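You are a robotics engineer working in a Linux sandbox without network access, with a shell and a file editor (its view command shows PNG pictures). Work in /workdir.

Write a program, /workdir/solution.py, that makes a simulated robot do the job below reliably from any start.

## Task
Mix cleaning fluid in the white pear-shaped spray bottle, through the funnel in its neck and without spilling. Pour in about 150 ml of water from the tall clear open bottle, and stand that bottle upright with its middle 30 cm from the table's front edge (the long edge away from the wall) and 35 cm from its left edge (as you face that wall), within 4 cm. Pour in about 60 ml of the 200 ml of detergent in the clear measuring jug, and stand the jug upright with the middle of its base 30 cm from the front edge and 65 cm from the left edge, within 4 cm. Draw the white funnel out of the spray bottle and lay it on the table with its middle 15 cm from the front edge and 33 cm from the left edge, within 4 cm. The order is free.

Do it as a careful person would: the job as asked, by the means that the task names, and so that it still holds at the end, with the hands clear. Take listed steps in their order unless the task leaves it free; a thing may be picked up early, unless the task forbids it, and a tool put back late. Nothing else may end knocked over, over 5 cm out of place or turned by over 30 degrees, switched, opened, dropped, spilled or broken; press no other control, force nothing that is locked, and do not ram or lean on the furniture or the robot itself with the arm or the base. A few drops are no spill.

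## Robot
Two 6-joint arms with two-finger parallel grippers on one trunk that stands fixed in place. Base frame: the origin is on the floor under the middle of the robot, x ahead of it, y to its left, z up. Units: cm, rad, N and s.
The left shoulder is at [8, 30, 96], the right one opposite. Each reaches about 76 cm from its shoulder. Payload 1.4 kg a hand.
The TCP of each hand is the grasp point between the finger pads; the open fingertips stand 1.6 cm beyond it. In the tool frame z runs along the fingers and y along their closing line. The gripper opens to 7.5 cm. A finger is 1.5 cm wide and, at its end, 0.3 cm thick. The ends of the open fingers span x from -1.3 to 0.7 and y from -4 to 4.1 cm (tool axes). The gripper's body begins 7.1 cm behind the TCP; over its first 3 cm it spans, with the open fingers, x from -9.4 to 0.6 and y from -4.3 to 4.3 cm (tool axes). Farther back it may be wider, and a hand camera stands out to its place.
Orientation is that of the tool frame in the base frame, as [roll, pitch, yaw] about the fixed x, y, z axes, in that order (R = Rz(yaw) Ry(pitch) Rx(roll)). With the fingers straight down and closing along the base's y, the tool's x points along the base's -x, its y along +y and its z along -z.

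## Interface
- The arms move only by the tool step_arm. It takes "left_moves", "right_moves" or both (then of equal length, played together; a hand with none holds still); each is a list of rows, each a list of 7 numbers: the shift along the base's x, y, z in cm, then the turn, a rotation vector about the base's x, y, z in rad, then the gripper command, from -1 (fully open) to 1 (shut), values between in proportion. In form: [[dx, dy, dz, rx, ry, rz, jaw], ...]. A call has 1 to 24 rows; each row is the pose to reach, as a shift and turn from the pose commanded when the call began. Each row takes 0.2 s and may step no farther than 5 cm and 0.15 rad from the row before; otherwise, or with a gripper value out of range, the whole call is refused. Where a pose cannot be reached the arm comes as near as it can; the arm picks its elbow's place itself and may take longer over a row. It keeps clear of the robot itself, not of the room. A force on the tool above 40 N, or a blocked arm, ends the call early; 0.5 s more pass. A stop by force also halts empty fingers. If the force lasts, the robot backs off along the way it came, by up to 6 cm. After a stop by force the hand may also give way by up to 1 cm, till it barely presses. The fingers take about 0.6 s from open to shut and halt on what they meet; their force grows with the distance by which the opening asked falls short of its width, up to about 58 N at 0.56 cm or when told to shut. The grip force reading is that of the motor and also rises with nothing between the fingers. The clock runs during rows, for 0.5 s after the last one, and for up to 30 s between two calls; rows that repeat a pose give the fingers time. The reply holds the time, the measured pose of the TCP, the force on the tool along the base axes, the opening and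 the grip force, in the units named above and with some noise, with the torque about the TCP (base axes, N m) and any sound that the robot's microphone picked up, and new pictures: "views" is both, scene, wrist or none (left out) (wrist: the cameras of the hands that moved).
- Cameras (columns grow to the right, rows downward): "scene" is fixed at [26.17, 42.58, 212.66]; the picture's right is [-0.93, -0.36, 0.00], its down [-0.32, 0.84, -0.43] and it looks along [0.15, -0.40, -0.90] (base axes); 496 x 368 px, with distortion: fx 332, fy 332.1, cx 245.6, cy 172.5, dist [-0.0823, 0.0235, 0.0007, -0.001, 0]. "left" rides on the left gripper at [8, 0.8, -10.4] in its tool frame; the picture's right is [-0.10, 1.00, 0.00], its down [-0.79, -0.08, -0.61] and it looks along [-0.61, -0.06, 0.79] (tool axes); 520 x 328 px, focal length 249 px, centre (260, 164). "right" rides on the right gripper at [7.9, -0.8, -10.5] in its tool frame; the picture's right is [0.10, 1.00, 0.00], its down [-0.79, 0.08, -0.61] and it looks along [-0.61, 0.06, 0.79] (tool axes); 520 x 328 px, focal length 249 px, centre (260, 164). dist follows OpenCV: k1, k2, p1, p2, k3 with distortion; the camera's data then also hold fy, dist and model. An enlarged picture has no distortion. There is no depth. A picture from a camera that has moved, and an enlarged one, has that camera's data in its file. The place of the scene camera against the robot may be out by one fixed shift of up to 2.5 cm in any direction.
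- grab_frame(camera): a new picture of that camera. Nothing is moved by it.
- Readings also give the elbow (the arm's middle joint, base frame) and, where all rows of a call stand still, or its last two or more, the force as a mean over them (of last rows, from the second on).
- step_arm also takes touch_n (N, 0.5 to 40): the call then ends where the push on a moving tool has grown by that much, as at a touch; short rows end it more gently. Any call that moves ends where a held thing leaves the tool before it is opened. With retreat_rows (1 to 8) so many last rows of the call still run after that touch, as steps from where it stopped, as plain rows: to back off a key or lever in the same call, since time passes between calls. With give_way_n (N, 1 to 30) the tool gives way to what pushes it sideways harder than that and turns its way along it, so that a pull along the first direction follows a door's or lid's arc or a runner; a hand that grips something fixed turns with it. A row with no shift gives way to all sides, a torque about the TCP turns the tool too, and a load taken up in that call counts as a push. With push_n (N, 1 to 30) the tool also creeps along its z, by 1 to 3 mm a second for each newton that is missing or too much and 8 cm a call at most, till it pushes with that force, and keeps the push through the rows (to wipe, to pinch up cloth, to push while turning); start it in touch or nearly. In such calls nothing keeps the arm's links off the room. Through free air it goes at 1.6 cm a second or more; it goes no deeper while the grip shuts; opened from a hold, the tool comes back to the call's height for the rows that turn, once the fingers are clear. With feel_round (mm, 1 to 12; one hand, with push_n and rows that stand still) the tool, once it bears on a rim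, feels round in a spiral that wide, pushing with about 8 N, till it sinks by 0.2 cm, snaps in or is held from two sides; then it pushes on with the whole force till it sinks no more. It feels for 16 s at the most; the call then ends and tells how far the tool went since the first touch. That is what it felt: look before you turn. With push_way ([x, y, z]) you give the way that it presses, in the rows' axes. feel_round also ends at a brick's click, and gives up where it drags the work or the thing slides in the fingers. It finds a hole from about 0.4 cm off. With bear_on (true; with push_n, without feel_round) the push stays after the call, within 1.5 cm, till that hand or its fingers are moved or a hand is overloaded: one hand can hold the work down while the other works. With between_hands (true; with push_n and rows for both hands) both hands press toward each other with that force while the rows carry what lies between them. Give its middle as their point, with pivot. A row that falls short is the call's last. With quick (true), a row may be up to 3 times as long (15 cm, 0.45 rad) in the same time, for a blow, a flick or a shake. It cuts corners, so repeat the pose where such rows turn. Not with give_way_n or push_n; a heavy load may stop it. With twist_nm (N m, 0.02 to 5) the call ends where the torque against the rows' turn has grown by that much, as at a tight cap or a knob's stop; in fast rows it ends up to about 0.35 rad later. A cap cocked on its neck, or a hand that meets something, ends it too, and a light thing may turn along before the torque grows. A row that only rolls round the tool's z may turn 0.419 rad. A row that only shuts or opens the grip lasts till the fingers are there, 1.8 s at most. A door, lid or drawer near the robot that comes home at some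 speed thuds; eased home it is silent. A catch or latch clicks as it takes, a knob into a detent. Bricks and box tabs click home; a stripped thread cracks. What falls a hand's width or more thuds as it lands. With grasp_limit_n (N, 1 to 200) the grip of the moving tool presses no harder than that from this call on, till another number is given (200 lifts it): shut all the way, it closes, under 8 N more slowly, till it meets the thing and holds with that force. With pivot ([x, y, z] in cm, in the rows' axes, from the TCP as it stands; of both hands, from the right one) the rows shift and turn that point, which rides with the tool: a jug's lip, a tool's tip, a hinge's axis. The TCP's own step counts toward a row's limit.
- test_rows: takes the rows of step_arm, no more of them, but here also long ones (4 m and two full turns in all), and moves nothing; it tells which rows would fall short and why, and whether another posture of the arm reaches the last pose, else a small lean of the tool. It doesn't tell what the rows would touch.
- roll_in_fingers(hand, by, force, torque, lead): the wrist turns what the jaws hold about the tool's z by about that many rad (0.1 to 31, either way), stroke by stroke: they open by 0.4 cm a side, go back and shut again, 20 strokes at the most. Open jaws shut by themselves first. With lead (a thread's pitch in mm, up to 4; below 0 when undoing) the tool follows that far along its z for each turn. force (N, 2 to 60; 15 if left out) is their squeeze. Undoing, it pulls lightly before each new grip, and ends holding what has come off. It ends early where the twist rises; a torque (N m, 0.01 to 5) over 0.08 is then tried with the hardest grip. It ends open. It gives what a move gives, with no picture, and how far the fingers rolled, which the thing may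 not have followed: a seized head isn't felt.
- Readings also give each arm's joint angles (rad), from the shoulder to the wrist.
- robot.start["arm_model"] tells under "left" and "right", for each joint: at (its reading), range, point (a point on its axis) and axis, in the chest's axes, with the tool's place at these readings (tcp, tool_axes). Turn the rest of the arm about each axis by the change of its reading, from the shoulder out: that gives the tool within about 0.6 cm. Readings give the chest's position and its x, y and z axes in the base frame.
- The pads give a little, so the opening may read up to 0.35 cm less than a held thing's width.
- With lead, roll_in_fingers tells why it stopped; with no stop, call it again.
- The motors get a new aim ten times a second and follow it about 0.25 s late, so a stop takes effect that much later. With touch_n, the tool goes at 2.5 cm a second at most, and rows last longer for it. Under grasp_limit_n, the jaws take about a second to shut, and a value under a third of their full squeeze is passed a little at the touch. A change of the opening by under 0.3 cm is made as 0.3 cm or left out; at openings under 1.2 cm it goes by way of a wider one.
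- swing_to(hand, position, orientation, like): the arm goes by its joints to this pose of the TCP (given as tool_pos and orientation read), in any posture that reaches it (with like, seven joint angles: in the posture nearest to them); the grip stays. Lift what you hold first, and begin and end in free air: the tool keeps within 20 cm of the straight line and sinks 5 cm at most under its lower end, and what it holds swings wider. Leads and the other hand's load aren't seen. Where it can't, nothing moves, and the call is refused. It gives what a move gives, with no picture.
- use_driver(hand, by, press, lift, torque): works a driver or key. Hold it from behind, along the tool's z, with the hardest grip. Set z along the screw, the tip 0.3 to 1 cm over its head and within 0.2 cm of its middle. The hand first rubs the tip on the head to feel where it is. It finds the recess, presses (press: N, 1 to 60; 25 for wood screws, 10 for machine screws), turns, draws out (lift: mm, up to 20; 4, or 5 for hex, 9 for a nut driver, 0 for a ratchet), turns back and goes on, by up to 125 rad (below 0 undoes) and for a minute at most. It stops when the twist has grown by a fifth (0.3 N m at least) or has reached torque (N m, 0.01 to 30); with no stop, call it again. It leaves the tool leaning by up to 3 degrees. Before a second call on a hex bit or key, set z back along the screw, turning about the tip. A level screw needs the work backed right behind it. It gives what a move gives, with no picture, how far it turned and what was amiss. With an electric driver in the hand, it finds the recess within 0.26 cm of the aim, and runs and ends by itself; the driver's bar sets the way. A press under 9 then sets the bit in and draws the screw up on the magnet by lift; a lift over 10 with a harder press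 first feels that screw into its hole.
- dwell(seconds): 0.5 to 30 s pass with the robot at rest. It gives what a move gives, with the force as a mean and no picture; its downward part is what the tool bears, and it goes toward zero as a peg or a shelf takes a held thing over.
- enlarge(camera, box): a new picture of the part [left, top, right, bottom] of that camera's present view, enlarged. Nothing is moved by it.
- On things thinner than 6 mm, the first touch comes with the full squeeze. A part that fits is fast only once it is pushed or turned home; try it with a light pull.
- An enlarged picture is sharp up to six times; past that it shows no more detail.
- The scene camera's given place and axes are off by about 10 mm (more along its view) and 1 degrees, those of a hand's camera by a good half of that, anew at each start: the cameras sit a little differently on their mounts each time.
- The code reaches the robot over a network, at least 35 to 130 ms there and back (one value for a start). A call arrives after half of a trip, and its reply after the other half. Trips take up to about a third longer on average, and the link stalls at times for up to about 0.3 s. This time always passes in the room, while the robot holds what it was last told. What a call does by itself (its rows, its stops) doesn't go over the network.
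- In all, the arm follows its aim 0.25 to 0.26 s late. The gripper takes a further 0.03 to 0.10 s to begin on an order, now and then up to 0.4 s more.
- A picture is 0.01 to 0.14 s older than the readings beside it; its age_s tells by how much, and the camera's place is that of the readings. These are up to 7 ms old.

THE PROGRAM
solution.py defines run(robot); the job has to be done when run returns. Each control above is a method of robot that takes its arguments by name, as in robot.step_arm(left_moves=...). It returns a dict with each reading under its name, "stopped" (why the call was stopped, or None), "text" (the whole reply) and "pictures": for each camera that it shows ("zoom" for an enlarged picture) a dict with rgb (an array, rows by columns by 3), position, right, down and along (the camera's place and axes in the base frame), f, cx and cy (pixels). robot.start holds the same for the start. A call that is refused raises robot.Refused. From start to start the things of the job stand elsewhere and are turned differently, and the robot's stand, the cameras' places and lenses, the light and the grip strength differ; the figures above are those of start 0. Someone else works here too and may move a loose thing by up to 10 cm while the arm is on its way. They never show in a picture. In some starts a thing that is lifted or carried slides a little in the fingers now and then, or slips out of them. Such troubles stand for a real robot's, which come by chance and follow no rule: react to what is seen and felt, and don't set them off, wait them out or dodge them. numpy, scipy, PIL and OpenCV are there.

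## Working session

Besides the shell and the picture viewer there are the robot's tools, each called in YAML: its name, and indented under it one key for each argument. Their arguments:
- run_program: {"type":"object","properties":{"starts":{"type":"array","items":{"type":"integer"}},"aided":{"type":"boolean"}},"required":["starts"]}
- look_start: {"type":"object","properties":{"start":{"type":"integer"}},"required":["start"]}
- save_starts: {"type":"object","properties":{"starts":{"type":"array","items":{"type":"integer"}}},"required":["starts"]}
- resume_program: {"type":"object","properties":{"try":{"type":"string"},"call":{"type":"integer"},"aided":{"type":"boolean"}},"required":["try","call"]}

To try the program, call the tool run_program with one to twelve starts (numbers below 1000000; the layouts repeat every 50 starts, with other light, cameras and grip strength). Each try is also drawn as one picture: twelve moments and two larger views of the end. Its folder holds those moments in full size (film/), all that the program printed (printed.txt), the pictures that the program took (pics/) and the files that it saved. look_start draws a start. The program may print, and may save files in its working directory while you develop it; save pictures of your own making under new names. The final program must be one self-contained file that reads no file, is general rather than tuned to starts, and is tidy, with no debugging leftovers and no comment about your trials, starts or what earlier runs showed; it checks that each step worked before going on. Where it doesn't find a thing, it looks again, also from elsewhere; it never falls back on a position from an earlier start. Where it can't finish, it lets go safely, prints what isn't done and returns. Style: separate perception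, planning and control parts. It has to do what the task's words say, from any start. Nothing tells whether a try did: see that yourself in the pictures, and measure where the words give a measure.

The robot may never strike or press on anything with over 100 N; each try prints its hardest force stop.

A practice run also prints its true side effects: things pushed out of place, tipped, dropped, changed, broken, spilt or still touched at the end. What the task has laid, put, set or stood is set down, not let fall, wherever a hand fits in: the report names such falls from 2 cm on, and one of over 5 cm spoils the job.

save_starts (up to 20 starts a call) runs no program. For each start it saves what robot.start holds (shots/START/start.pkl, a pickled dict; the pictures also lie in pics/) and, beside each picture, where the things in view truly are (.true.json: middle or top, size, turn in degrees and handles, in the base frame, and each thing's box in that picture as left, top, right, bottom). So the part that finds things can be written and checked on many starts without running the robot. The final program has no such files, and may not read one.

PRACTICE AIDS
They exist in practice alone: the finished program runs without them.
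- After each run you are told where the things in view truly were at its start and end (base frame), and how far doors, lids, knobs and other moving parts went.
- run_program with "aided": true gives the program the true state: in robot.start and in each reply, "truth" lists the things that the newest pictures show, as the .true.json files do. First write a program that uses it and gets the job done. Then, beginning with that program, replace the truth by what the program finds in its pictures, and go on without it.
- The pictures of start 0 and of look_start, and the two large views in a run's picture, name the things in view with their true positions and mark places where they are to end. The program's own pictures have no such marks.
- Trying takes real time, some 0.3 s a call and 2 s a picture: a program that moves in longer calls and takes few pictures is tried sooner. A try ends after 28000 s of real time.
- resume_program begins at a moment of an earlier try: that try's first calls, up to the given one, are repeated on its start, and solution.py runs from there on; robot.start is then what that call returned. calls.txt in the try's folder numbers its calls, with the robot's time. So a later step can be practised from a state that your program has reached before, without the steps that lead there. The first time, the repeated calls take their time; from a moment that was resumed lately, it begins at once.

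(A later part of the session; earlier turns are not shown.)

```bash
cd /workdir; cat dev/src/3*
```

```text
# ----------------------------------------------------------------------------------------------
# Perception: fitting outlines to pictures
# ----------------------------------------------------------------------------------------------


class Picture:
    """An undistorted picture, its pinhole camera and its edges."""

    def __init__(self, rgb, focal, centre):
        self.rgb = np.asarray(rgb, np.float32)
        self.focal = focal
        self.centre = np.asarray(centre, float)
        self.hidden = np.zeros(self.rgb.shape[:2], np.uint8)
        smooth = cv2.GaussianBlur(self.rgb, (0, 0), 0.9)
        dx, dy = (cv2.Sobel(smooth, cv2.CV_32F, a, 1 - a, scale=1 / 8) for a in (1, 0))
        self.tensor = np.stack([(dx * dx).sum(2), (dx * dy).sum(2), (dy * dy).sum(2)], -1)
        self.grain = float(np.median(self.tensor[::3, ::3, 0] + self.tensor[::3, ::3, 2])) + 0.05
        self._fields = {}

    def project(self, points):
        """Pixels of points given in the camera's frame."""
        return self.centre + self.focal * points[..., :2] / np.maximum(points[..., 2:], 0.1)

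    def shows(self, pixels):
        rows, columns = self.hidden.shape
        x, y = np.rint(pixels[..., 0]).astype(int), np.rint(pixels[..., 1]).astype(int)
        inside = (x > 2) & (x < columns - 3) & (y > 2) & (y < rows - 3)
        return inside & (self.hidden[y * inside, x * inside] == 0)

    def hide(self, corners, margin):
        """Leaves out of all fits what lies behind a convex body, given in the camera's frame."""
        hull = cv2.convexHull(np.rint(np.clip(self.project(corners), -9000, 9000)).astype(np.int32))
        cv2.fillConvexPoly(self.hidden, hull, 1)
        cv2.polylines(self.hidden, [hull], True, 1, 2 * margin)

    def hide_balls(self, balls):
        """Leaves out of all fits what lies behind balls, given in the camera's frame."""
        balls = balls[balls[:, 2] > 1.5 * balls[:, 3]]
        for pixel, radius in zip(self.project(balls[:, :3]), self.focal * balls[:, 3] / balls[:, 2]):
            cv2.circle(self.hidden, (int(pixel[0]), int(pixel[1])), int(radius), 1, -1)

    def field(self, blur):
        """Edge directions as vectors of twice the angle, of length near 1 on any clear edge."""
        if blur not in self._fields:
            xx, xy, yy = np.moveaxis(cv2.GaussianBlur(self.tensor, (0, 0), 0.6), -1, 0)
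            field = np.stack([xx - yy, 2 * xy], -1) / (xx + yy + 5 * self.grain)[..., None]
            self._fields[blur] = cv2.GaussianBlur(field, (0, 0), blur) if blur else field
        return self._fields[blur]


def sample(image, pixels):
    """The image's values at pixels of shape (n, m, 2)."""
    pixels = pixels.astype(np.float32)
    return cv2.remap(image, pixels[..., 0], pixels[..., 1], cv2.INTER_LINEAR, borderMode=cv2.BORDER_REPLICATE)


def trace(picture, poses, points, tangents):
    """Pixels and normals of edge points, for poses of the thing in the camera's frame."""
    pixels = picture.project(apply(poses, points))
    along = unit(picture.project(apply(poses, points + 0.05 * tangents)) - pixels)
    return pixels, along[..., ::-1] * [1, -1]


def agreement(picture, outline, poses, blur=0):
    """For each of some nearby poses in the camera's frame, the share (to 1) of the outline that lies on edges."""
    points, tangents = outline(inverse(poses[::len(poses) // 50 + 1])[:, :3, 3].mean(0))
    if blur:
        points, tangents = points[::2], tangents[::2]
    scores = []
    for part in np.array_split(poses, len(poses) // 1500 + 1):
        pixels, normals = trace(picture, part, points, tangents)
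        field = sample(picture.field(blur), pixels)
        x, y = normals[..., 0], normals[..., 1]
        match = np.maximum(field[..., 0] * (x * x - y * y) + field[..., 1] * 2 * x * y, -0.3)
        shown = picture.shows(pixels)
        scores.append((match * shown).sum(1) / (0.9 * shown.sum(1) + 0.1 * len(points)))
    return np.concatenate(scores)


def nearest_edges(picture, pixels, normals, reach):
    """How far along each normal the likeliest edge lies, and how much it is to be trusted."""
    steps = np.arange(-reach - 1, reach + 1.25, 0.5)
    probes = pixels[:, None] + steps[:, None] * normals[:, None]
    aside = (normals[:, ::-1] * [1.5, -1.5])[:, None]
    xx, xy, yy = np.moveaxis(sum(sample(picture.tensor, probes + k * aside) for k in (-1, 0, 1)) / 3, -1, 0)
    x, y = normals[:, :1], normals[:, 1:]
    across = np.maximum(xx * x * x + 2 * xy * x * y + yy * y * y, 0)
    trust = np.maximum(2 * across - xx - yy, 0) / (xx + yy + 5 * picture.grain)
    strength = ndimage.gaussian_filter1d(np.sqrt(across), 0.8, axis=1)
    before, at, after = strength[:, :-2], strength[:, 1:-1], strength[:, 2:]
    steps, trust = steps[1:-1], trust[:, 1:-1] * ((at >= before) & (at > after))
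    best = np.arange(len(pixels)), (trust * at ** 0.25 * np.exp(-(steps / reach) ** 2)).argmax(1)
    fraction = (after - before)[best] / np.maximum((2 * at - before - after)[best], 1e-6) / 4
    return steps[best[1]] + np.clip(fraction, -0.25, 0.25), trust[best] ** 2 * picture.shows(pixels)


def refine(picture, outline, pose_of, start, spread, reaches=(8, 5, 3, 2, 2)):
    """Pulls an outline onto the edges of a picture.

    pose_of maps unknowns to the outline's pose in the camera's frame; they are expected within
    their spread of zero. Returns the unknowns and the agreement reached.
    """
    values, spread = np.array(start, float), np.asarray(spread, float)
    for reach in reaches:
        pose = pose_of(values)
        points, tangents = outline(inverse(pose)[:3, 3])
        pixels, normals = trace(picture, pose, points, tangents)
        offsets, trust = nearest_edges(picture, pixels, normals, reach)
        varied = picture.project(apply(pose_of(values + 0.01 * np.diag(spread)), points))
        slopes = dot(varied - pixels, normals) / 0.01
        step = np.zeros(len(values))
        for _ in range(4):
            weights = trust / (1 + ((step @ slopes - offsets) / (0.4 * reach)) ** 2) / (1.5 + 0.3 * reach) ** 2
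            weighted = slopes * weights
            step = np.linalg.solve(weighted @ slopes.T + np.eye(len(values)), weighted @ offsets - values / spread)
        values += step * spread
    return values, agreement(picture, outline, pose_of(values)[None])[0]


def best_apart(scores, places, count, distance):
    """Indices of the best scores whose places lie at least this far from each other."""
    scores, chosen = scores.copy(), []
    while len(chosen) < count and np.isfinite(scores.max()):
        chosen.append(scores.argmax())
        scores[np.linalg.norm(places - places[chosen[-1]], axis=1) < distance] = -np.inf
    return chosen


def fit(picture, outline, pose_of, spread, count=8000):
    """Like refine, but first searches all over the spread for where to start."""
    draws = np.r_[np.zeros((1, len(spread))), np.random.default_rng(0).normal(0, 1.2, (count, len(spread)))]
    poses = pose_of(draws * spread)
    scores = agreement(picture, outline, poses, 2.5) - 0.001 * dot(draws, draws)
    middle = outline(inverse(poses[0])[:3, 3])[0].mean(0)
    fits = [refine(picture, outline, pose_of, draws[index] * spread, spread, (10, 7, 5, 3, 2, 2))
            for index in best_apart(scores, apply(poses, middle), 6, 0.6)]
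    return max(fits, key=lambda each: each[1] - 0.002 * np.sum((each[0] / spread) ** 2))


def find_on_table(picture, camera, thing, spots):
    """The best place for the thing, at rest on one of these (x, y) spots, and how well it fits."""
    view, eye = inverse(camera), camera[:3, 3]
    blocks = np.unique((spots - spots.min(0)) // 16, axis=0, return_inverse=True)[1].ravel()
    groups = [shift(*spots[blocks == block].T, TABLE_HEIGHT) @ rest
              for block in range(blocks.max() + 1) for rest in thing.rests]
    scores = np.concatenate([agreement(picture, thing.body, view @ group, 1.5) for group in groups])
    places = np.concatenate(groups)

    def settle(place, outline, reaches):
        middle = apply(place, thing.middle)
        values, quality = refine(picture, outline, lambda step: view @ nudge(step, middle) @ place,
                                 np.zeros(6), [3, 3, 0.25, 0.6 * DEG, 0.6 * DEG, 20 * DEG], reaches)
        ray = middle + values[:3] - eye
        return nudge(np.r_[values[:3] - ray * values[2] / ray[2], 0, 0, values[5]], middle) @ place, quality

    fits = []
    for index in best_apart(scores, places[:, :3, 3], 8, 1.2):
        place, quality = settle(places[index], thing.body, (6, 4, 2))
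        if not thing.round:
            turned = place @ turn(z=np.arange(0, 360, 3) * DEG)
            marks = [agreement(picture, thing.outline, view @ each[None], 1)[0] for each in turned]
            place, quality = settle(turned[np.argmax(marks)], thing.outline, (4, 3, 2))
        fits.append((place, quality))
        if quality > 0.75:
            break
    return max(fits, key=lambda each: each[1])
def read_gauge(picture, vessel, view, up, expected, doubt):
    """How much the vessel holds, and how clearly (to 1) that shows: the picture darkens at the liquid's upper edge.

    view is the vessel's pose in the camera's frame; up is given in the vessel's frame.
    """
    step, eye = 0.025, inverse(view)[:3, 3]
    low, high = (vessel.filled(max(expected + 3 * side * doubt, 20), up)[-1] for side in (-1, 1))
    offsets = span((high - low) @ up / 2 + 0.5, step)
    middle = vessel.waterlines((low + high) @ up / 2, up)[0].mean(0)
    shades = np.log(cv2.GaussianBlur(picture.rgb.mean(2), (0, 0), 1) + 5)
    readings = []
    for lean in make_pose(rotvec=span(5 * DEG, 1 * DEG)[:, None] * unit(eye - middle)):
        normal = apply(lean, up)
        levels = middle @ normal + offsets
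        lines = vessel.waterlines(levels, normal)
        pixels = picture.project(apply(view, lines))
        facing = dot(np.cross(np.gradient(lines, axis=1), normal), unit(eye - lines))
        widths = np.maximum(facing * np.sign(levels - eye @ normal)[:, None], 0)
        shown = widths * picture.shows(pixels)
        strip = ndimage.median_filter(sample(shades, pixels), (21, 1))      # takes out print and glints
        rise = np.tanh(ndimage.gaussian_filter1d(strip, 2.5, axis=0, order=1) / 0.012)
        clearness = (rise * shown).sum(1) / (0.7 * shown.sum(1) + 0.3 * widths.sum(1) + 1e-6)
        volumes = np.interp(levels, levels[::8], [vessel.volume_under(level, normal) for level in levels[::8]])
        merits = clearness - 0.02 * ((volumes - expected) / doubt) ** 2
        readings.append(np.c_[merits, volumes, clearness])
    merits, volumes, clearness = np.concatenate(readings).T
    best = merits.argmax()
    weights = np.exp((merits - merits[best]) / 0.03) * (np.abs(volumes - volumes[best]) < 8)
    return float(np.average(volumes, weights=weights)), float(clearness[best])
# ----------------------------------------------------------------------------------------------
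# Perception: the scene camera
# ----------------------------------------------------------------------------------------------


def camera_pose(data):
    pose = make_pose(data["position"])
    pose[:3, :3] = Rotation.from_matrix(np.c_[data["right"], data["down"], data["along"]]).as_matrix()
    return pose


def as_picture(data):
    return Picture(data["rgb"], data["f"], (data["cx"], data["cy"]))


class SceneCamera:
    """The fixed camera. The table's edges put its pose right; then it finds what stands on the table."""

    ZOOM = 2.6

    def __init__(self, robot):
        self.robot = robot
        self.data = robot.start["pictures"]["scene"]
        self.pose = camera_pose(self.data)
        self.size = np.array(self.data["rgb"].shape[1::-1])
        self.centre = np.array([self.data["cx"], self.data["cy"]])

    def _enlarge(self, corner, size):
        box = [int(value) for value in np.r_[corner, corner + size]]
        return self.robot.enlarge(camera="scene", box=box)["pictures"]["zoom"]

    def panorama(self):
        """The whole view, put together from nine enlarged pictures."""
        size = tuple(int(side) for side in self.size * self.ZOOM)
        focal, centre = self.data["f"] * self.ZOOM, self.centre * self.ZOOM
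        rgb, missing = np.zeros((size[1], size[0], 3), np.uint8), np.ones(size[::-1], np.uint8)
        for corner in lattice([0, 0.32, 0.64], [0, 0.32, 0.64]):
            part = self._enlarge(corner * self.size, 0.36 * self.size)
            scale = focal / part["f"]
            warp = np.c_[scale * np.eye(2), centre - scale * np.array([part["cx"], part["cy"]])]
            filled = cv2.erode((part["rgb"].max(2) > 0).astype(np.uint8), np.ones((3, 3)), borderValue=0)
            fresh = cv2.warpAffine(filled, warp, size, flags=cv2.INTER_NEAREST) * missing > 0
            rgb[fresh] = cv2.warpAffine(np.asarray(part["rgb"], np.uint8), warp, size)[fresh]
            missing[fresh] = 0
        picture = Picture(rgb, focal, centre)
        picture.hidden = cv2.dilate(missing, np.ones((9, 9)))
        return picture

    def close_up(self, point, half):
        """An enlarged picture that reaches this far to each side of the point."""
        local = apply(inverse(self.pose), point)
        ray = local[:2] / local[2]
        pixel = self.centre + self.data["f"] * ray * (1 + self.data.get("dist", [0])[0] * ray @ ray)
        size = self.size * min(1.0, 2 * half * self.data["f"] / local[2] / self.size[1])
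        return as_picture(self._enlarge(np.clip(pixel - size / 2, 0, self.size - size), size))

    def find_table(self, panorama):
        """The pose of the table's front left corner. Also corrects the camera's own pose."""
        small = cv2.resize(panorama.rgb, None, fx=1 / 3, fy=1 / 3, interpolation=cv2.INTER_AREA) + 6
        warmth = 150 * np.log(small[..., :1] / small[..., 1:2])
        coarse = Picture(np.dstack([warmth, warmth, 20 * np.log(small[..., 1:2])]),
                         panorama.focal / 3, (panorama.centre - 1) / 3)
        coarse.hidden = cv2.dilate(cv2.resize(panorama.hidden, small.shape[1::-1]), np.ones((5, 5)))
        given = camera_pose(self.data)
        places = lattice(np.arange(15, 55, 1.0), np.arange(5, 85, 1.0), [0])
        scores = agreement(coarse, table_outline, inverse(given) @ standing(places), 3)
        spread = [1.5] * 3 + [1.2 * DEG] * 3 + [500, 500, 0.3 * DEG]

        def pose_of(values):
            return inverse(nudge(values, given[:3, 3]) @ given) @ standing(values[..., 6:])

        fits = [refine(coarse, table_outline, pose_of, np.r_[np.zeros(6), places[i]], spread, (12, 8, 5, 3, 2))
                for i in best_apart(scores, places, 5, 3)]
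        values, quality = max(fits, key=lambda each: each[1])
        if quality < 0.4:
            raise Trouble("the table's edges were not found")
        values, _ = refine(panorama, table_outline, pose_of, values, spread, (4, 3, 2))
        self.pose = nudge(values, given[:3, 3]) @ given
        return standing(values[6:])

    def find_clutter(self, panorama, table):
        """Balls over whatever else lies on the table, which is told by its sharp edges."""
        cell = 2.5
        cells = apply(table, lattice(np.arange(4, 60, cell), np.arange(4 - TABLE_WIDTH, -3, cell), [2.0]))
        pixels = panorama.project(apply(inverse(self.pose), cells[:, None] + lattice(span(1, 0.25), span(1, 0.25), [0])))
        shades = np.log(cv2.GaussianBlur(panorama.rgb, (0, 0), 1) + 8)
        sharp = cv2.morphologyEx(shades, cv2.MORPH_GRADIENT, np.ones((5, 5))).max(2)
        taken = ((sample(sharp, pixels) > 0.55) & panorama.shows(pixels)).mean(1) > 0.2
        return np.c_[cells[taken], np.full(taken.sum(), cell)]
# ----------------------------------------------------------------------------------------------
# Perception: the hand cameras
# ----------------------------------------------------------------------------------------------


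def reading_pose(reply, side):
    pose = make_pose(reply[side + "_tool_pos"])
    pose[:3, :3] = Rotation.from_euler("xyz", reply[side + "_orientation"]).as_matrix()
    return pose


class HandCamera:
    """The camera on a hand. The fingers that it sees tell where it really sits."""

    def __init__(self, robot, side):
        self.robot, self.side = robot, side
        self.data = robot.start["pictures"][side]
        self.mount = inverse(reading_pose(robot.start, side)) @ camera_pose(self.data)
        self.latest = None

    def _take(self, box=None):
        if box is None:
            return as_picture(self.robot.grab_frame(camera=self.side)["pictures"][self.side])
        return as_picture(self.robot.enlarge(camera=self.side, box=box)["pictures"]["zoom"])

    def calibrate(self):
        """Fits the mount to the open fingers, seen against something light; tells whether that worked."""
        given = self.mount
        values, quality = fit(self._take(), finger_outline(self.side),
                              lambda step: inverse(nudge(step, given[:3, 3]) @ given), [0.6] * 3 + [0.4 * DEG] * 3)
        if quality > 0.6:
            self.mount = nudge(values, given[:3, 3]) @ given
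        return quality > 0.6

    def _mask(self, picture, opening):
        for corners in gripper_blocks(opening):
            picture.hide(apply(inverse(self.mount), corners), int(4 * picture.focal / self.data["f"]))
        return picture

    def covers(self, points):
        """Which points, given in the tool's frame, would be in view past the open fingers."""
        picture = self._mask(as_picture(self.data), FULL_OPENING)
        return picture.shows(picture.project(apply(inverse(self.mount), points)))

    def look(self, opening, box=None):
        """A picture, or an enlarged part of one, with the gripper left out."""
        self.latest = self._mask(self._take(box), opening)
        return self.latest

    def close_up(self, opening, balls):
        """An enlarged picture of balls given in the camera's frame."""
        size = np.array(self.data["rgb"].shape[1::-1])
        reaches = 1.3 * balls[:, 3:] + 0.8
        corners = np.r_[balls[:, :2] - reaches, balls[:, :2] + reaches]
        pixels = [self.data["cx"], self.data["cy"]] + self.data["f"] * corners / np.tile(balls[:, 2:3], (2, 1))
        part = size * min(1.0, (np.ptp(pixels, axis=0) / size).max())
        corner = np.clip((pixels.min(0) + pixels.max(0) - part) / 2, 0, size - part)
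        return self.look(opening, [int(value) for value in np.r_[corner, corner + part]])
# ----------------------------------------------------------------------------------------------
# Perception: where everything is
#
# Places are kept in the scene camera's frame. Each arm has a bias that leads from its readings to
# that frame; it is renewed whenever the hand's camera sees a thing whose place is known.
# ----------------------------------------------------------------------------------------------

# Fits better than these are trusted.
SURE = {SPRAYER: 0.62, BARE_SPRAYER: 0.55, JUG: 0.55, BOTTLE: 0.42, FUNNEL: 0.55}
SURE_FROM_HAND = 0.4


def moved(pose, origin):
    return float(np.linalg.norm(pose[:3, 3] - origin[:3, 3]))


class World:
    """The table, the things on it, and the looks that keep their places up to date."""

    def __init__(self, robot, arms):
        self.scene = SceneCamera(robot)
        self.arms = arms
        self.table = None
        self.places = {}                        # the poses of the things that are not in a hand
        self.clutter = np.zeros((0, 4))
        self.blind_spots = np.zeros((0, 3))     # places from which a hand's camera failed to see

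    def balls(self, *but):
        """Balls that fill the things and the arms, but for those named."""
        places = {**self.places, **{arm.held: arm.held_place for arm in self.arms if arm.held}}
        parts = [place_balls(place, thing.balls) for thing, place in places.items() if thing not in but]
        return np.concatenate([np.zeros((0, 4)), *parts, *(arm.balls() for arm in self.arms if arm not in but)])

    def _hide_others(self, picture, camera, point, *but):
        """Leaves out of the picture whatever is in front of the point."""
        balls = place_balls(inverse(camera), self.balls(*but))
        picture.hide_balls(balls[np.linalg.norm(balls[:, :3], axis=1) < np.linalg.norm(point - camera[:3, 3])])

    def _free_spots(self, thing):
        """All spots on the near part of the table that no other thing takes."""
        spots = apply(self.table, lattice(np.arange(1, 50, 0.5), np.arange(-110, -2, 0.5), [0]))[:, :2]
        for other, place in self.places.items():
            if other is not thing:
                spots = spots[np.linalg.norm(spots - apply(place, other.middle)[:2], axis=1) > 6]
        return spots

    # From the scene camera

    def survey(self, things):
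        """Looks the whole table over for these things; returns those that were not seen."""
        panorama, camera = self.scene.panorama(), self.scene.pose
        if self.table is None:
            self.table, camera = self.scene.find_table(panorama), self.scene.pose
        unseen = []
        for thing in things:
            panorama.hide_balls(place_balls(inverse(camera), self.balls(thing)))
            if not self.refresh(thing, find_on_table(panorama, camera, thing, self._free_spots(thing))[0], [2]):
                unseen.append(thing)
        panorama.hide_balls(place_balls(inverse(camera), self.balls() + [0, 0, 0, 2.5]))
        self.clutter = self.scene.find_clutter(panorama, self.table)
        return unseen

    def refresh(self, thing, guess=None, reaches=(2, 12)):
        """Looks closely for a thing around where it was; tells whether it was seen."""
        guess = self.places[thing] if guess is None else guess
        middle = apply(guess, thing.middle)
        for reach in reaches:
            picture = self.scene.close_up(middle, 14 + reach)
            self._hide_others(picture, self.scene.pose, guess[:3, 3], thing)
            spots = middle[:2] + lattice(span(reach, 0.35), span(reach, 0.35))
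            place, quality = find_on_table(picture, self.scene.pose, thing, spots)
            if quality > SURE[thing]:
                self.places[thing] = make_pose(place[:3, 3] - guess[:3, 3]) @ guess if thing.round else place
                return True
        return False

    def check_still(self):
        """Makes sure that nothing on the table has moved; returns the things that were seen."""
        before = dict(self.places)
        seen = [thing for thing in before if self.refresh(thing)]
        for thing in seen:
            if moved(self.places[thing], before[thing]) > 1.5:
                raise Moved(f"the {thing.name} has moved")
        return seen

    # From the hands

    def search(self, arm, thing):
        """Looks the table over from a hand, which first takes its bearings from what is known."""
        for landmark in set(self.places) - {thing}:
            with suppress(Trouble):
                self.sight(arm, landmark)
        picture = arm.camera.look(arm.opening)
        picture.hide_balls(place_balls(inverse(arm.eye), self.balls(thing, arm)))
        place, quality = find_on_table(picture, arm.eye, thing, self._free_spots(thing))
        if quality > SURE_FROM_HAND + 0.12:
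            self.places[thing] = place
        return quality > SURE_FROM_HAND + 0.12

    def _fit_from(self, arm, thing, pose_of, spread, enlarged):
        """Fits unknowns to what a hand's camera shows of the thing."""
        middle = apply(arm.eye @ pose_of(np.zeros(len(spread))), thing.middle)
        picture = arm.camera.look(arm.opening)
        self._hide_others(picture, arm.eye, middle, thing, arm)
        values, quality = fit(picture, thing.side_view, pose_of, spread)
        if quality < SURE_FROM_HAND:
            self.blind_spots = np.r_[self.blind_spots, [arm.eye[:3, 3]]]
            raise Trouble(f"the {arm.side} hand does not see the {thing.name}")
        if enlarged:
            picture = arm.camera.close_up(arm.opening, place_balls(pose_of(values), thing.balls))
            self._hide_others(picture, arm.eye, middle, thing, arm)
            values, _ = refine(picture, thing.side_view, pose_of, values, spread, (8, 5, 3, 3, 2))
        return values

    def sight(self, arm, thing, enlarged=False):
        """Looks at a thing on the table from the hand; returns how far it was from where the arm expected it."""
        expected = inverse(arm.pose) @ self.places[thing]
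        confirmed = thing in self.check_still()
        place, reading = self.places[thing], arm.reading
        tied = any(each.sighted_at is not None for each in self.arms)
        fresh = arm.sighted_at is not None and moved(reading, arm.sighted_at) < 14
        bias = arm.bias * [1, 1, 1 if fresh else 0.5, 1, 1, 1]
        spread = [1.0 if tied else 2.5] * 2 + [0.4 if fresh else 0.6] + [(1.3 if fresh else 3) * DEG] * 3 + [2 * DEG]

        def pose_of(values):
            hand = nudge(bias + values[..., :6], reading[:3, 3]) @ reading
            return inverse(hand @ arm.camera.mount) @ place @ turn(z=values[..., 6])

        values = self._fit_from(arm, thing, pose_of, spread, enlarged)
        drift = values[:3] * [1, 1, 0] * (tied and not confirmed)
        self.places[thing] = make_pose(-drift) @ place @ turn(z=values[6])
        arm.bias, arm.sighted_at = bias + values[:6] - np.r_[drift, 0, 0, 0], reading
        for other in self.arms:
            if other.sighted_at is None:
                other.bias[:2] = arm.bias[:2]
        surprise = moved(inverse(arm.pose) @ self.places[thing], expected)
        if fresh and surprise > 2.5:
            raise Moved(f"the {thing.name} is not where it was")
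        return surprise

    def sight_held(self, arm, slide=0.8):
        """Looks from the hand at how the thing lies in its fingers; it may have slid this far along its axis."""
        view, hold = inverse(arm.hold @ arm.camera.mount), arm.hold
        values = self._fit_from(arm, arm.held, lambda step: view @ nudge(step, hold[:3, 3]),
                                [0.6, 0.6, slide] + [4 * DEG] * 3, False)
        arm.hold = inverse(nudge(values, hold[:3, 3])) @ hold

    def watch(self, watcher, arm, again):
        """Looks from the other hand at the held thing.

        A first look in a posture puts the arm's bias right; what has changed at the next has slid in the fingers.
        """
        view, place, hand = inverse(watcher.eye), arm.held_place, arm.pose
        values = self._fit_from(watcher, arm.held, lambda step: view @ nudge(step, hand[:3, 3]) @ place,
                                [1.2] * 3 + [4 * DEG] * 3, True)
        if again:
            arm.hold = inverse(nudge(values, hand[:3, 3]) @ place) @ hand
        else:
            arm.bias = arm.bias + values

    @staticmethod
    def gauge(viewer, arm, expected, doubt):
        """What the held vessel holds, by the latest picture of the viewer's camera."""
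        place = arm.held_place
        volume, clearness = read_gauge(viewer.camera.latest, arm.held, inverse(viewer.eye) @ place, place[2, :3],
                                       expected, doubt)
        if clearness < 0.45:
            raise Trouble(f"the level in the {arm.held.name} does not show")
        return volume
```

```bash
cd /workdir; cat dev/src/5*
```

```text
# ----------------------------------------------------------------------------------------------
# Planning: free space and routes
# ----------------------------------------------------------------------------------------------

TOO_RISKY = 20.0
LIFT = 3.5


def tool_pose(position, azimuth, pitch):
    """The tool pointing toward the azimuth and down by the pitch, with its camera under it."""
    return make_pose(position) @ turn(z=azimuth) @ turn(y=np.pi / 2 + pitch)


def rest_pose(side):
    return tool_pose((29, 38 * SIDES[side], 113), 17 * DEG * SIDES[side], 20 * DEG)


def lookout_pose(side, table):
    """A pose from which the hand's camera overlooks the table."""
    position = np.array([24, 28 * SIDES[side], 112.0])
    azimuth = bearing(apply(table, (25, -50, 0)) - position)
    return tool_pose(position + 6 * heading(azimuth), np.clip(azimuth, -40 * DEG, 40 * DEG), 55 * DEG)


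def clearance(balls, obstacles):
    """For each set of balls in a stack, the narrowest gap to the obstacles."""
    flat = balls.reshape(-1, 4)
    gaps = (cdist(flat[:, :3], obstacles[:, :3]) - obstacles[:, 3]).min(1, initial=99) - flat[:, 3]
    return gaps.reshape(balls.shape[:-1]).min(-1)


def shortfall(value, enough):
    return np.maximum(1 - value / enough, 0) ** 2


class Space:
    """The room that one arm has, with a given opening and maybe a thing in its fingers."""

    def __init__(self, world, arm, opening, thing=None, hold=None):
        self.arm = arm
        self.obstacles = world.balls(arm, thing)
        self.clutter, self.blind_spots = world.clutter, world.blind_spots
        self.hand = hand_balls(opening)
        self.cargo = place_balls(inverse(hold), thing.balls) if thing and hold is not None else np.zeros((0, 4))

    def risk(self, poses):
        """For each pose of the tool: 0 where all is wide, more near things and near the joints' ends."""
        flat = poses.reshape(-1, 4, 4)
        joints, room = joints_for(self.arm.side, self.arm.to_reading(flat))
        risks = np.full(len(flat), np.inf)
        reachable = np.flatnonzero(room > 0.04)
        for first in range(0, len(reachable), 200):
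            part = reachable[first:first + 200]
            links = arm_balls(self.arm.side, joints[part]) + np.r_[self.arm.bias[:3], 0]
            own = np.concatenate([place_balls(flat[part], self.hand), links], 1)
            balls = np.concatenate([own, place_balls(flat[part], self.cargo)], 1)
            gap, height = clearance(balls, self.obstacles), (own[..., 2] - own[..., 3]).min(1) - TABLE_HEIGHT
            risks[part] = (6 * shortfall(gap, 4) + 20 * shortfall(gap, 0.6) + 25 * shortfall(height, 2)
                           + 3 * shortfall(room[part], 0.3)
                           + 2 * np.minimum(shortfall(clearance(balls, self.clutter), 2), 3))
        return risks.reshape(poses.shape[:-2])

    def blindness(self, poses):
        """For each pose of the tool, a cost if the camera has failed to see from about there."""
        eyes = (poses @ self.arm.camera.mount)[..., None, :3, 3]
        return 6.0 * (np.linalg.norm(eyes - self.blind_spots, axis=-1) < 6).sum(-1)

    def route(self, start, goal):
        """Poses by which straight moves lead from start to goal."""
        rng, count = np.random.default_rng(0), 250
        steps = np.clip(rng.uniform(-0.2, 1.2, (count, 1)), 0, 1) * difference(goal, start)
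        vias = nudge(steps, start[:3, 3]) @ start
        scale = rng.uniform(0.2, 1, count)
        vias[:, :3, :3] = turn(z=rng.normal(0, 20 * DEG, count) * scale)[:, :3, :3] @ vias[:, :3, :3]
        vias[:, :3, 3] += rng.uniform((-24, -16, -3), (6, 16, 22), (count, 3)) * scale[:, None]
        cargo = place_balls(vias, self.cargo)
        aloft = (cargo[..., 2] - cargo[..., 3]).min(1, initial=999) > TABLE_HEIGHT + LIFT - 0.5
        nodes = np.concatenate([[start, goal], vias[aloft & (self.risk(vias) < 2)][:60]])
        limit = max(TOO_RISKY, np.nan_to_num(self.risk(nodes[:2]), posinf=0).max() + 1)
        costs = 6 + cdist(nodes[:, :3, 3], nodes[:, :3, 3]) + 10 * cdist(*[nodes[:, :3, :3].reshape(-1, 9)] * 2)
        checked = set()
        while True:
            lengths, previous = dijkstra(costs, indices=0, return_predecessors=True)
            if not np.isfinite(lengths[1]):
                raise Trouble(f"there is no free way for the {self.arm.side} arm")
            path = [1]
            while path[0]:
                path.insert(0, previous[path[0]])
            legs = set(zip(path, path[1:])) - checked
            if not legs:
                return nodes[path[1:]]
            for a, b in legs:
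                risks = self.risk(between(nodes[a], nodes[b]))
                costs[a, b] = costs[b, a] = costs[a, b] + 4 * risks.sum() if risks.max() < limit else np.inf
                checked |= {(a, b), (b, a)}


# ----------------------------------------------------------------------------------------------
# Planning: grips, places and pours
# ----------------------------------------------------------------------------------------------

# way: poses of the tool in the thing's frame; it looks from the first two and shuts at the last.
# widths: between which openings the fingers halt if they have the thing.
Grip = namedtuple("Grip", "way opening force widths")
Choice = namedtuple("Choice", "cost arm grip place target")

# While a vessel tips, its lip stays this far short of the funnel's middle and this far over its rim.
POUR_WAYS = {BOTTLE: {"tilt": [0, 25, 45, 58, 72, 90], "short": [11, 6.5, 3, 1.5, 1, 1], "over": [6, 8, 9, 7, 4.5, 3.5]},
             JUG: {"tilt": [0, 25, 45, 60, 80], "short": [10.5, 6.5, 3.5, 1.6, 1.4], "over": [4, 5, 6.5, 5, 4]}}
WATCH_TILT = 45 * DEG


def side_grips(vessel):
    """Grips from which a roll of the wrist tips the vessel, to the left or to the right."""
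    for azimuth in (-np.pi / 2, np.pi / 2):
        if vessel is BOTTLE:
            way = [tool_pose(height * UP - back * heading(azimuth), azimuth, pitch * DEG)
                   for back, height, pitch in ((14.5, 13.5, 28), (6.5, 11.8, 10), (-0.6, 11.2, 10))]
            yield Grip(np.array(way), FULL_OPENING, 200, (5.0, 6.2))
        else:
            way = [tool_pose([-9.55, 0, height] - back * heading(azimuth), azimuth, pitch * DEG)
                   for back, height, pitch in ((10, 11, 28), (4.5, 8.7, 20), (0, 8.7, 20))]
            yield Grip(np.array(way), 3.2, 200, (0.6, 1.6))


def rim_grips(thing):
    """Grips that come down astride the rim, away from the jug's spout and handle or the funnel's tab."""
    if thing is JUG:
        angles, radius, force, widths = np.r_[45:150:10, -45:-150:-10], 5.85, 200, (0.15, 1.3)
        ways = [((9, 19.5, 33), (-0.3, 17.3, 33), (-0.3, 13.2, 35))]
    else:
        angles, radius, force, widths = np.r_[40:321:10], 4.5, 20, (0.08, 1.1)
        ways = [((8, 12.8, 24), (0, 12.2, 21), (0, 9.5, 27)), ((8, 12.4, 17), (0, 11.9, 14), (0, 9.4, 20))]
    for angle, quarter in lattice(angles, [-90, 90]) * DEG:
        for stops in ways:
            way = [tool_pose(radius * heading(angle) - back * heading(angle + quarter) + height * UP,
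                             angle + quarter, pitch * DEG) for back, height, pitch in stops]
            yield Grip(np.array(way), 3.0, force, widths)


def stem_grips():
    """Grips for a funnel that stands on its mouth."""
    for azimuth in np.arange(0, 360, 15) * DEG:
        way = [tool_pose(height * UP - back * heading(azimuth), azimuth, 35 * DEG)
               for back, height in ((10, 12), (4, 9), (0, 7.8))]
        yield Grip(inverse(FUNNEL_UPTURNED) @ np.array(way), 4.0, 20, (0.5, 1.8))


def handling_costs(world, arm, thing, grip, places, stops=3):
    """The risk of taking the thing from each of these places, or (by two stops of the way) of leaving it there."""
    hold = grip.way[-1]
    space, ways = Space(world, arm, grip.opening, thing), places[:, None] @ grip.way[-stops:]
    empty = space.risk(ways).max(1) + space.blindness(ways[:, :2]).max(1) * (stops > 2)
    laden = np.full(len(places), np.inf)
    open_to = empty < TOO_RISKY
    lifted = shift(z=np.array([0, LIFT])) @ places[open_to, None] @ hold
    laden[open_to] = Space(world, arm, np.mean(grip.widths), thing, hold).risk(lifted).max(1)
    slant = wrap(bearing((places @ hold)[:, :3, 2]) - bearing(places[:, :3, 3] - shoulder_of(arm.side)))
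    return np.maximum(empty, laden) + 0.5 * slant ** 2


def plan_put(world, arm, thing, grip, goal):
    """The cheapest pose in which to leave the thing at the goal, and its cost."""
    offsets = np.r_[[[0, 0, 0]], 1.5 * heading(np.arange(0, 360, 60) * DEG)]
    resting = np.eye(4)[None]
    if thing is FUNNEL:     # on its side, with the tab where it keeps the funnel from rolling, or on its mouth
        resting = np.r_[FUNNEL_LYING @ turn(z=np.array([-46, 46]) * DEG), [FUNNEL_UPTURNED]]
        resting = make_pose(-apply(resting, FUNNEL_MIDDLE) * [1, 1, 0]) @ resting
    offset, yaw, rest = lattice(range(len(offsets)), range(0, 360, 10), range(len(resting))).T
    places = standing(np.c_[goal[:2] + offsets[offset, :2], yaw * DEG]) @ resting[rest]
    costs = handling_costs(world, arm, thing, grip, places, 2) + 1.0 * (offset > 0)
    return places[costs.argmin()], costs.min()


def pour_poses(sprayer, vessel, stance, tilts):
    """Poses of the vessel as it tips over the funnel.

    The stance is the direction it tips to, and a bank about its own axis, which saves reach.
    """
    way, (direction, bank) = POUR_WAYS[vessel], stance
    short, over = (np.interp(np.divide(tilts, DEG), way["tilt"], way[key]) for key in ("short", "over"))
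    lip = make_pose(sprayer[:3, 3] + SPRAYER_TOP * UP) @ turn(z=direction) @ shift(-short, 0, over)
    return lip @ turn(y=tilts) @ make_pose(-vessel.lip) @ turn(z=bank)


def gauge_pose(upright):
    """The hand leans the upright bottle toward its camera, which then sees the water's surface from below."""
    return upright @ turn(y=-15 * DEG)


def pour_tilts(vessel, kept):
    return np.linspace(0, vessel.tilt_keeping(kept) + 5 * DEG, 10)


def plan_pour(world, arm, vessel, grip, kept):
    """The cheapest stance in which to tip the vessel till it keeps this much, and its cost."""
    stances = lattice(np.arange(0, 360, 8), span(24, 6)) * DEG
    poses = pour_poses(world.places[SPRAYER], vessel, stances.T[..., None], pour_tilts(vessel, kept)) @ grip.way[-1]
    if vessel is BOTTLE:
        poses = np.concatenate([poses, gauge_pose(poses[:, :1])], 1)
    risks = Space(world, arm, np.mean(grip.widths), vessel, grip.way[-1]).risk(poses)
    costs = risks.max(1) + 0.3 * risks.mean(1) + 0.5 * np.cos(stances[:, 0]) ** 2
    costs += (2 if vessel.round else 20) * stances[:, 1] ** 2 + 0.5 * SIDES[arm.side] * np.sin(stances[:, 0]) + 0.5
    return stances[costs.argmin()], costs.min()


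def pouring_grips(world, vessel, kept, goal):
    """The arms and grips with which the vessel can be poured from (if kept is given) and stood at its goal."""
    for arm in world.arms:
        for grip in side_grips(vessel):
            cost = plan_put(world, arm, vessel, grip, goal)[1]
            if kept is not None:
                cost += plan_pour(world, arm, vessel, grip, kept)[1]
            if cost < TOO_RISKY:
                yield arm, grip, cost


def cheapest(choices, what):
    best = min(choices, key=lambda choice: choice.cost, default=None)
    if best is None or not best.cost < 2 * TOO_RISKY:
        raise Trouble(f"no arm has room to {what}")
    return best


def pick_choices(world, vessel, grips):
    """Ways to take the vessel, as it stands, with one of the pouring grips."""
    places = world.places[vessel] @ turn(z=np.arange(0, 360 if vessel.round else 1, 5) * DEG)
    for arm, grip, later in grips:
        costs = handling_costs(world, arm, vessel, grip, places)
        if costs.min() < TOO_RISKY:
            yield Choice(costs.min() + later, arm, grip, places[costs.argmin()], None)


def turn_choices(world, grips):
    """Ways to take the jug by its rim and stand it where its handle is within reach, or nearer to that."""
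    place, yaws = world.places[JUG], np.arange(0, 360, 12) * DEG
    spots = lattice(world.table[0, 3] + np.arange(12, 27, 3.5), place[1, 3] + span(12, 4))
    targets = standing(np.c_[np.repeat(spots, len(yaws), 0), np.tile(yaws, len(spots))])
    later = np.full((len(spots), len(yaws)), np.inf)
    for arm, grip, cost in grips:
        costs = handling_costs(world, arm, JUG, grip, targets).reshape(later.shape)
        later = np.minimum(later, cost + ndimage.maximum_filter1d(costs, 3, mode="wrap"))
    apart = np.abs(wrap(yaws[:, None] - yaws))
    later = (later[:, None] + 4 * (apart > 0.01) + 2 * apart).min(2).ravel()
    later += 0.05 * np.linalg.norm(targets[:, :3, 3] - place[:3, 3], axis=1)
    for grip in rim_grips(JUG):
        for arm in world.arms:
            first = handling_costs(world, arm, JUG, grip, place[None])[0]
            if first < TOO_RISKY:
                costs = 3 + first + later + handling_costs(world, arm, JUG, grip, targets, 2)
                yield Choice(costs.min(), arm, grip, place, targets[costs.argmin()])


def plan_vessel(world, vessel, kept, goal):
    """How to take the vessel. Where the choice has a target, it is only to be stood there for a better grip."""
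    grips = list(pouring_grips(world, vessel, kept, goal))
    choices = list(pick_choices(world, vessel, grips))
    easy = min((cost for _, _, cost in grips), default=0) + 3
    if vessel is JUG and grips and not any(choice.cost < easy for choice in choices):
        choices += turn_choices(world, grips)
    return cheapest(choices, f"handle the {vessel.name}")


def draw_poses(seated, arm, lean):
    """Poses of the funnel on its way up through the neck. Leaning it toward the arm saves reach."""
    axis = np.cross(UP, unit((shoulder_of(arm.side) - seated[:3, 3]) * [1, 1, 0]))
    rises, shares = np.array([1.2, 2.5, 4.0, 6.0]), np.array([0.2, 0.5, 0.8, 1.0])
    leaning = nudge(np.c_[np.zeros((4, 3)), lean * shares[:, None] * axis], apply(seated, (16.5 - FUNNEL_SEAT) * UP))
    return leaning @ shift(z=rises) @ seated


def draw_choices(world, goal):
    """Ways to take the funnel and draw it out, such that it can be laid at its goal."""
    seated = world.places[SPRAYER] @ shift(z=FUNNEL_SEAT)
    leans = np.array([0, 8, 16, 24]) * DEG
    for arm in world.arms:
        space = Space(world, arm, 3.0, SPRAYER)
        draws = np.array([draw_poses(seated, arm, lean) for lean in leans])
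        for grip in rim_grips(FUNNEL):
            way = seated @ grip.way
            costs = (space.risk(way).max() + space.blindness(way[:2]).max() + 8 * (way[-1, 2, 2] + 0.5)
                     + space.risk(draws @ grip.way[-1]).max(1) + 3 * leans)
            if costs.min() < TOO_RISKY:
                cost = costs.min() + plan_put(world, arm, FUNNEL, grip, goal)[1]
                yield Choice(cost, arm, grip, seated, leans[costs.argmin()])


def pick_up_choices(world, goal):
    """Ways to take the funnel from the table, such that it can be laid at its goal."""
    place = world.places[FUNNEL]
    for arm in world.arms:
        for grip in [*rim_grips(FUNNEL), *stem_grips()]:
            cost = handling_costs(world, arm, FUNNEL, grip, place[None])[0]
            if cost < TOO_RISKY:
                yield Choice(cost + plan_put(world, arm, FUNNEL, grip, goal)[1], arm, grip, place, None)


def plan_watch(world, watcher, arm, stance, volume, kept):
    """A pose from which the free hand's camera sees the spray bottle and the liquid in the vessel over it."""
    vessel, sprayer = arm.held, world.places[SPRAYER]
    way = pour_poses(sprayer, vessel, stance, np.r_[WATCH_TILT, pour_tilts(vessel, kept)[::3]])
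    swept = [arm.balls(pose @ arm.hold) for pose in way]
    space = Space(world, watcher, FULL_OPENING)
    space.obstacles = np.concatenate([space.obstacles, *swept, *place_balls(way, vessel.balls)]) + [0, 0, 0, 2]
    surface = apply(way[0], vessel.filled(volume, way[0, 2, :3])[-2000::100])
    sights = [(surface, 10, [vessel]), (apply(way[0], vessel.balls[:, :3]), 10, [vessel]),
              (apply(sprayer, lattice([-3, 3], [-3, 3], np.linspace(0, SPRAYER_TOP, 6))), 8, [vessel, SPRAYER])]
    target = (apply(way[0], vessel.middle) + apply(sprayer, SPRAYER.middle)) / 2
    eyes = lattice(np.arange(14, 48, 5.0), target[1] + SIDES[watcher.side] * np.arange(0, 50, 5.0), [104, 109, 114, 119])
    rays = unit(target - eyes)
    rolls, leads = lattice(span(90, 30), [16, 22, 30]).T * DEG
    aimed = tool_pose(eyes, bearing(rays), -np.arcsin(rays[:, 2]))[:, None]
    poses = aimed @ turn(z=rolls) @ turn(y=leads) @ make_pose(-watcher.camera.mount[:3, 3])
    costs = space.risk(poses) + space.blindness(poses)
    costs += (4 * (rays @ heading(stance[0])) ** 2 + 0.005 * (eyes[:, 2] - surface[0, 2]) ** 2
              + 0.004 * (np.linalg.norm(target - eyes, axis=1) - 36) ** 2)[:, None]
    for points, weight, but in sights:
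        blockers = np.r_[swept[0], world.balls(arm, watcher, *but)]
        seen = watcher.camera.covers(apply(inverse(poses), points)) & in_sight(eyes, points, blockers)[:, None]
        costs += weight * (1 - seen.mean(2))
    if not np.isfinite(costs.min()):
        raise Trouble(f"the {watcher.side} hand has no place to watch from")
    return poses.reshape(-1, 4, 4)[costs.argmin()]


def in_sight(eyes, points, balls):
    """For each eye and each point: whether no ball lies between them."""
    rays, centres = points - eyes[:, None], balls[:, :3] - eyes[:, None]
    along = np.clip(rays @ np.swapaxes(centres, 1, 2) / dot(rays, rays)[..., None], 0, 1)
    return (np.linalg.norm(along[..., None] * rays[:, :, None] - centres[:, None], axis=-1) > balls[:, 3]).all(2)
class Dose:
    """How much is to be poured from a vessel, and how far to tip it for the next part of that."""

    def __init__(self, vessel, name, amount, usual_fill):
        self.vessel, self.name, self.amount = vessel, name, amount
        self.volume = usual_fill    # what the vessel holds now
        self.fill = None            # what it was first seen to hold
        self.lag = 0.0              # how much farther it has to be tipped than its shape says
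        self.flowed = False

    @property
    def poured(self):
        return 0.0 if self.fill is None else self.fill - self.volume

    @property
    def kept(self):
        """What is to stay in the vessel."""
        return self.volume + self.poured - self.amount

    @property
    def done(self):
        return self.poured > 0.95 * self.amount

    @property
    def brink(self):
        """The tilt at which it begins to run."""
        return self.vessel.tilt_keeping(self.volume) + self.lag

    @property
    def next_tilt(self):
        missing = self.amount - self.poured
        share = 0.4 if not self.flowed else 0.7 if missing > 0.35 * self.amount else 1.0
        return self.vessel.tilt_keeping(self.volume - share * missing) + self.lag

    def left_at(self, tilt):
        return min(self.volume, self.vessel.capacity(max(tilt - self.lag, 0)))

    def note_level(self, volume):
        self.volume, self.fill = volume, volume if self.fill is None else self.fill

    def note_pour(self, tilt, volume):
        """Learns from a pour at this tilt that left this much."""
        lag = tilt - self.vessel.tilt_keeping(volume)
        ran = self.volume - volume > 0.05 * self.amount
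        self.lag, self.flowed = lag if ran else max(lag, self.lag), self.flowed or ran
        self.volume = volume
```

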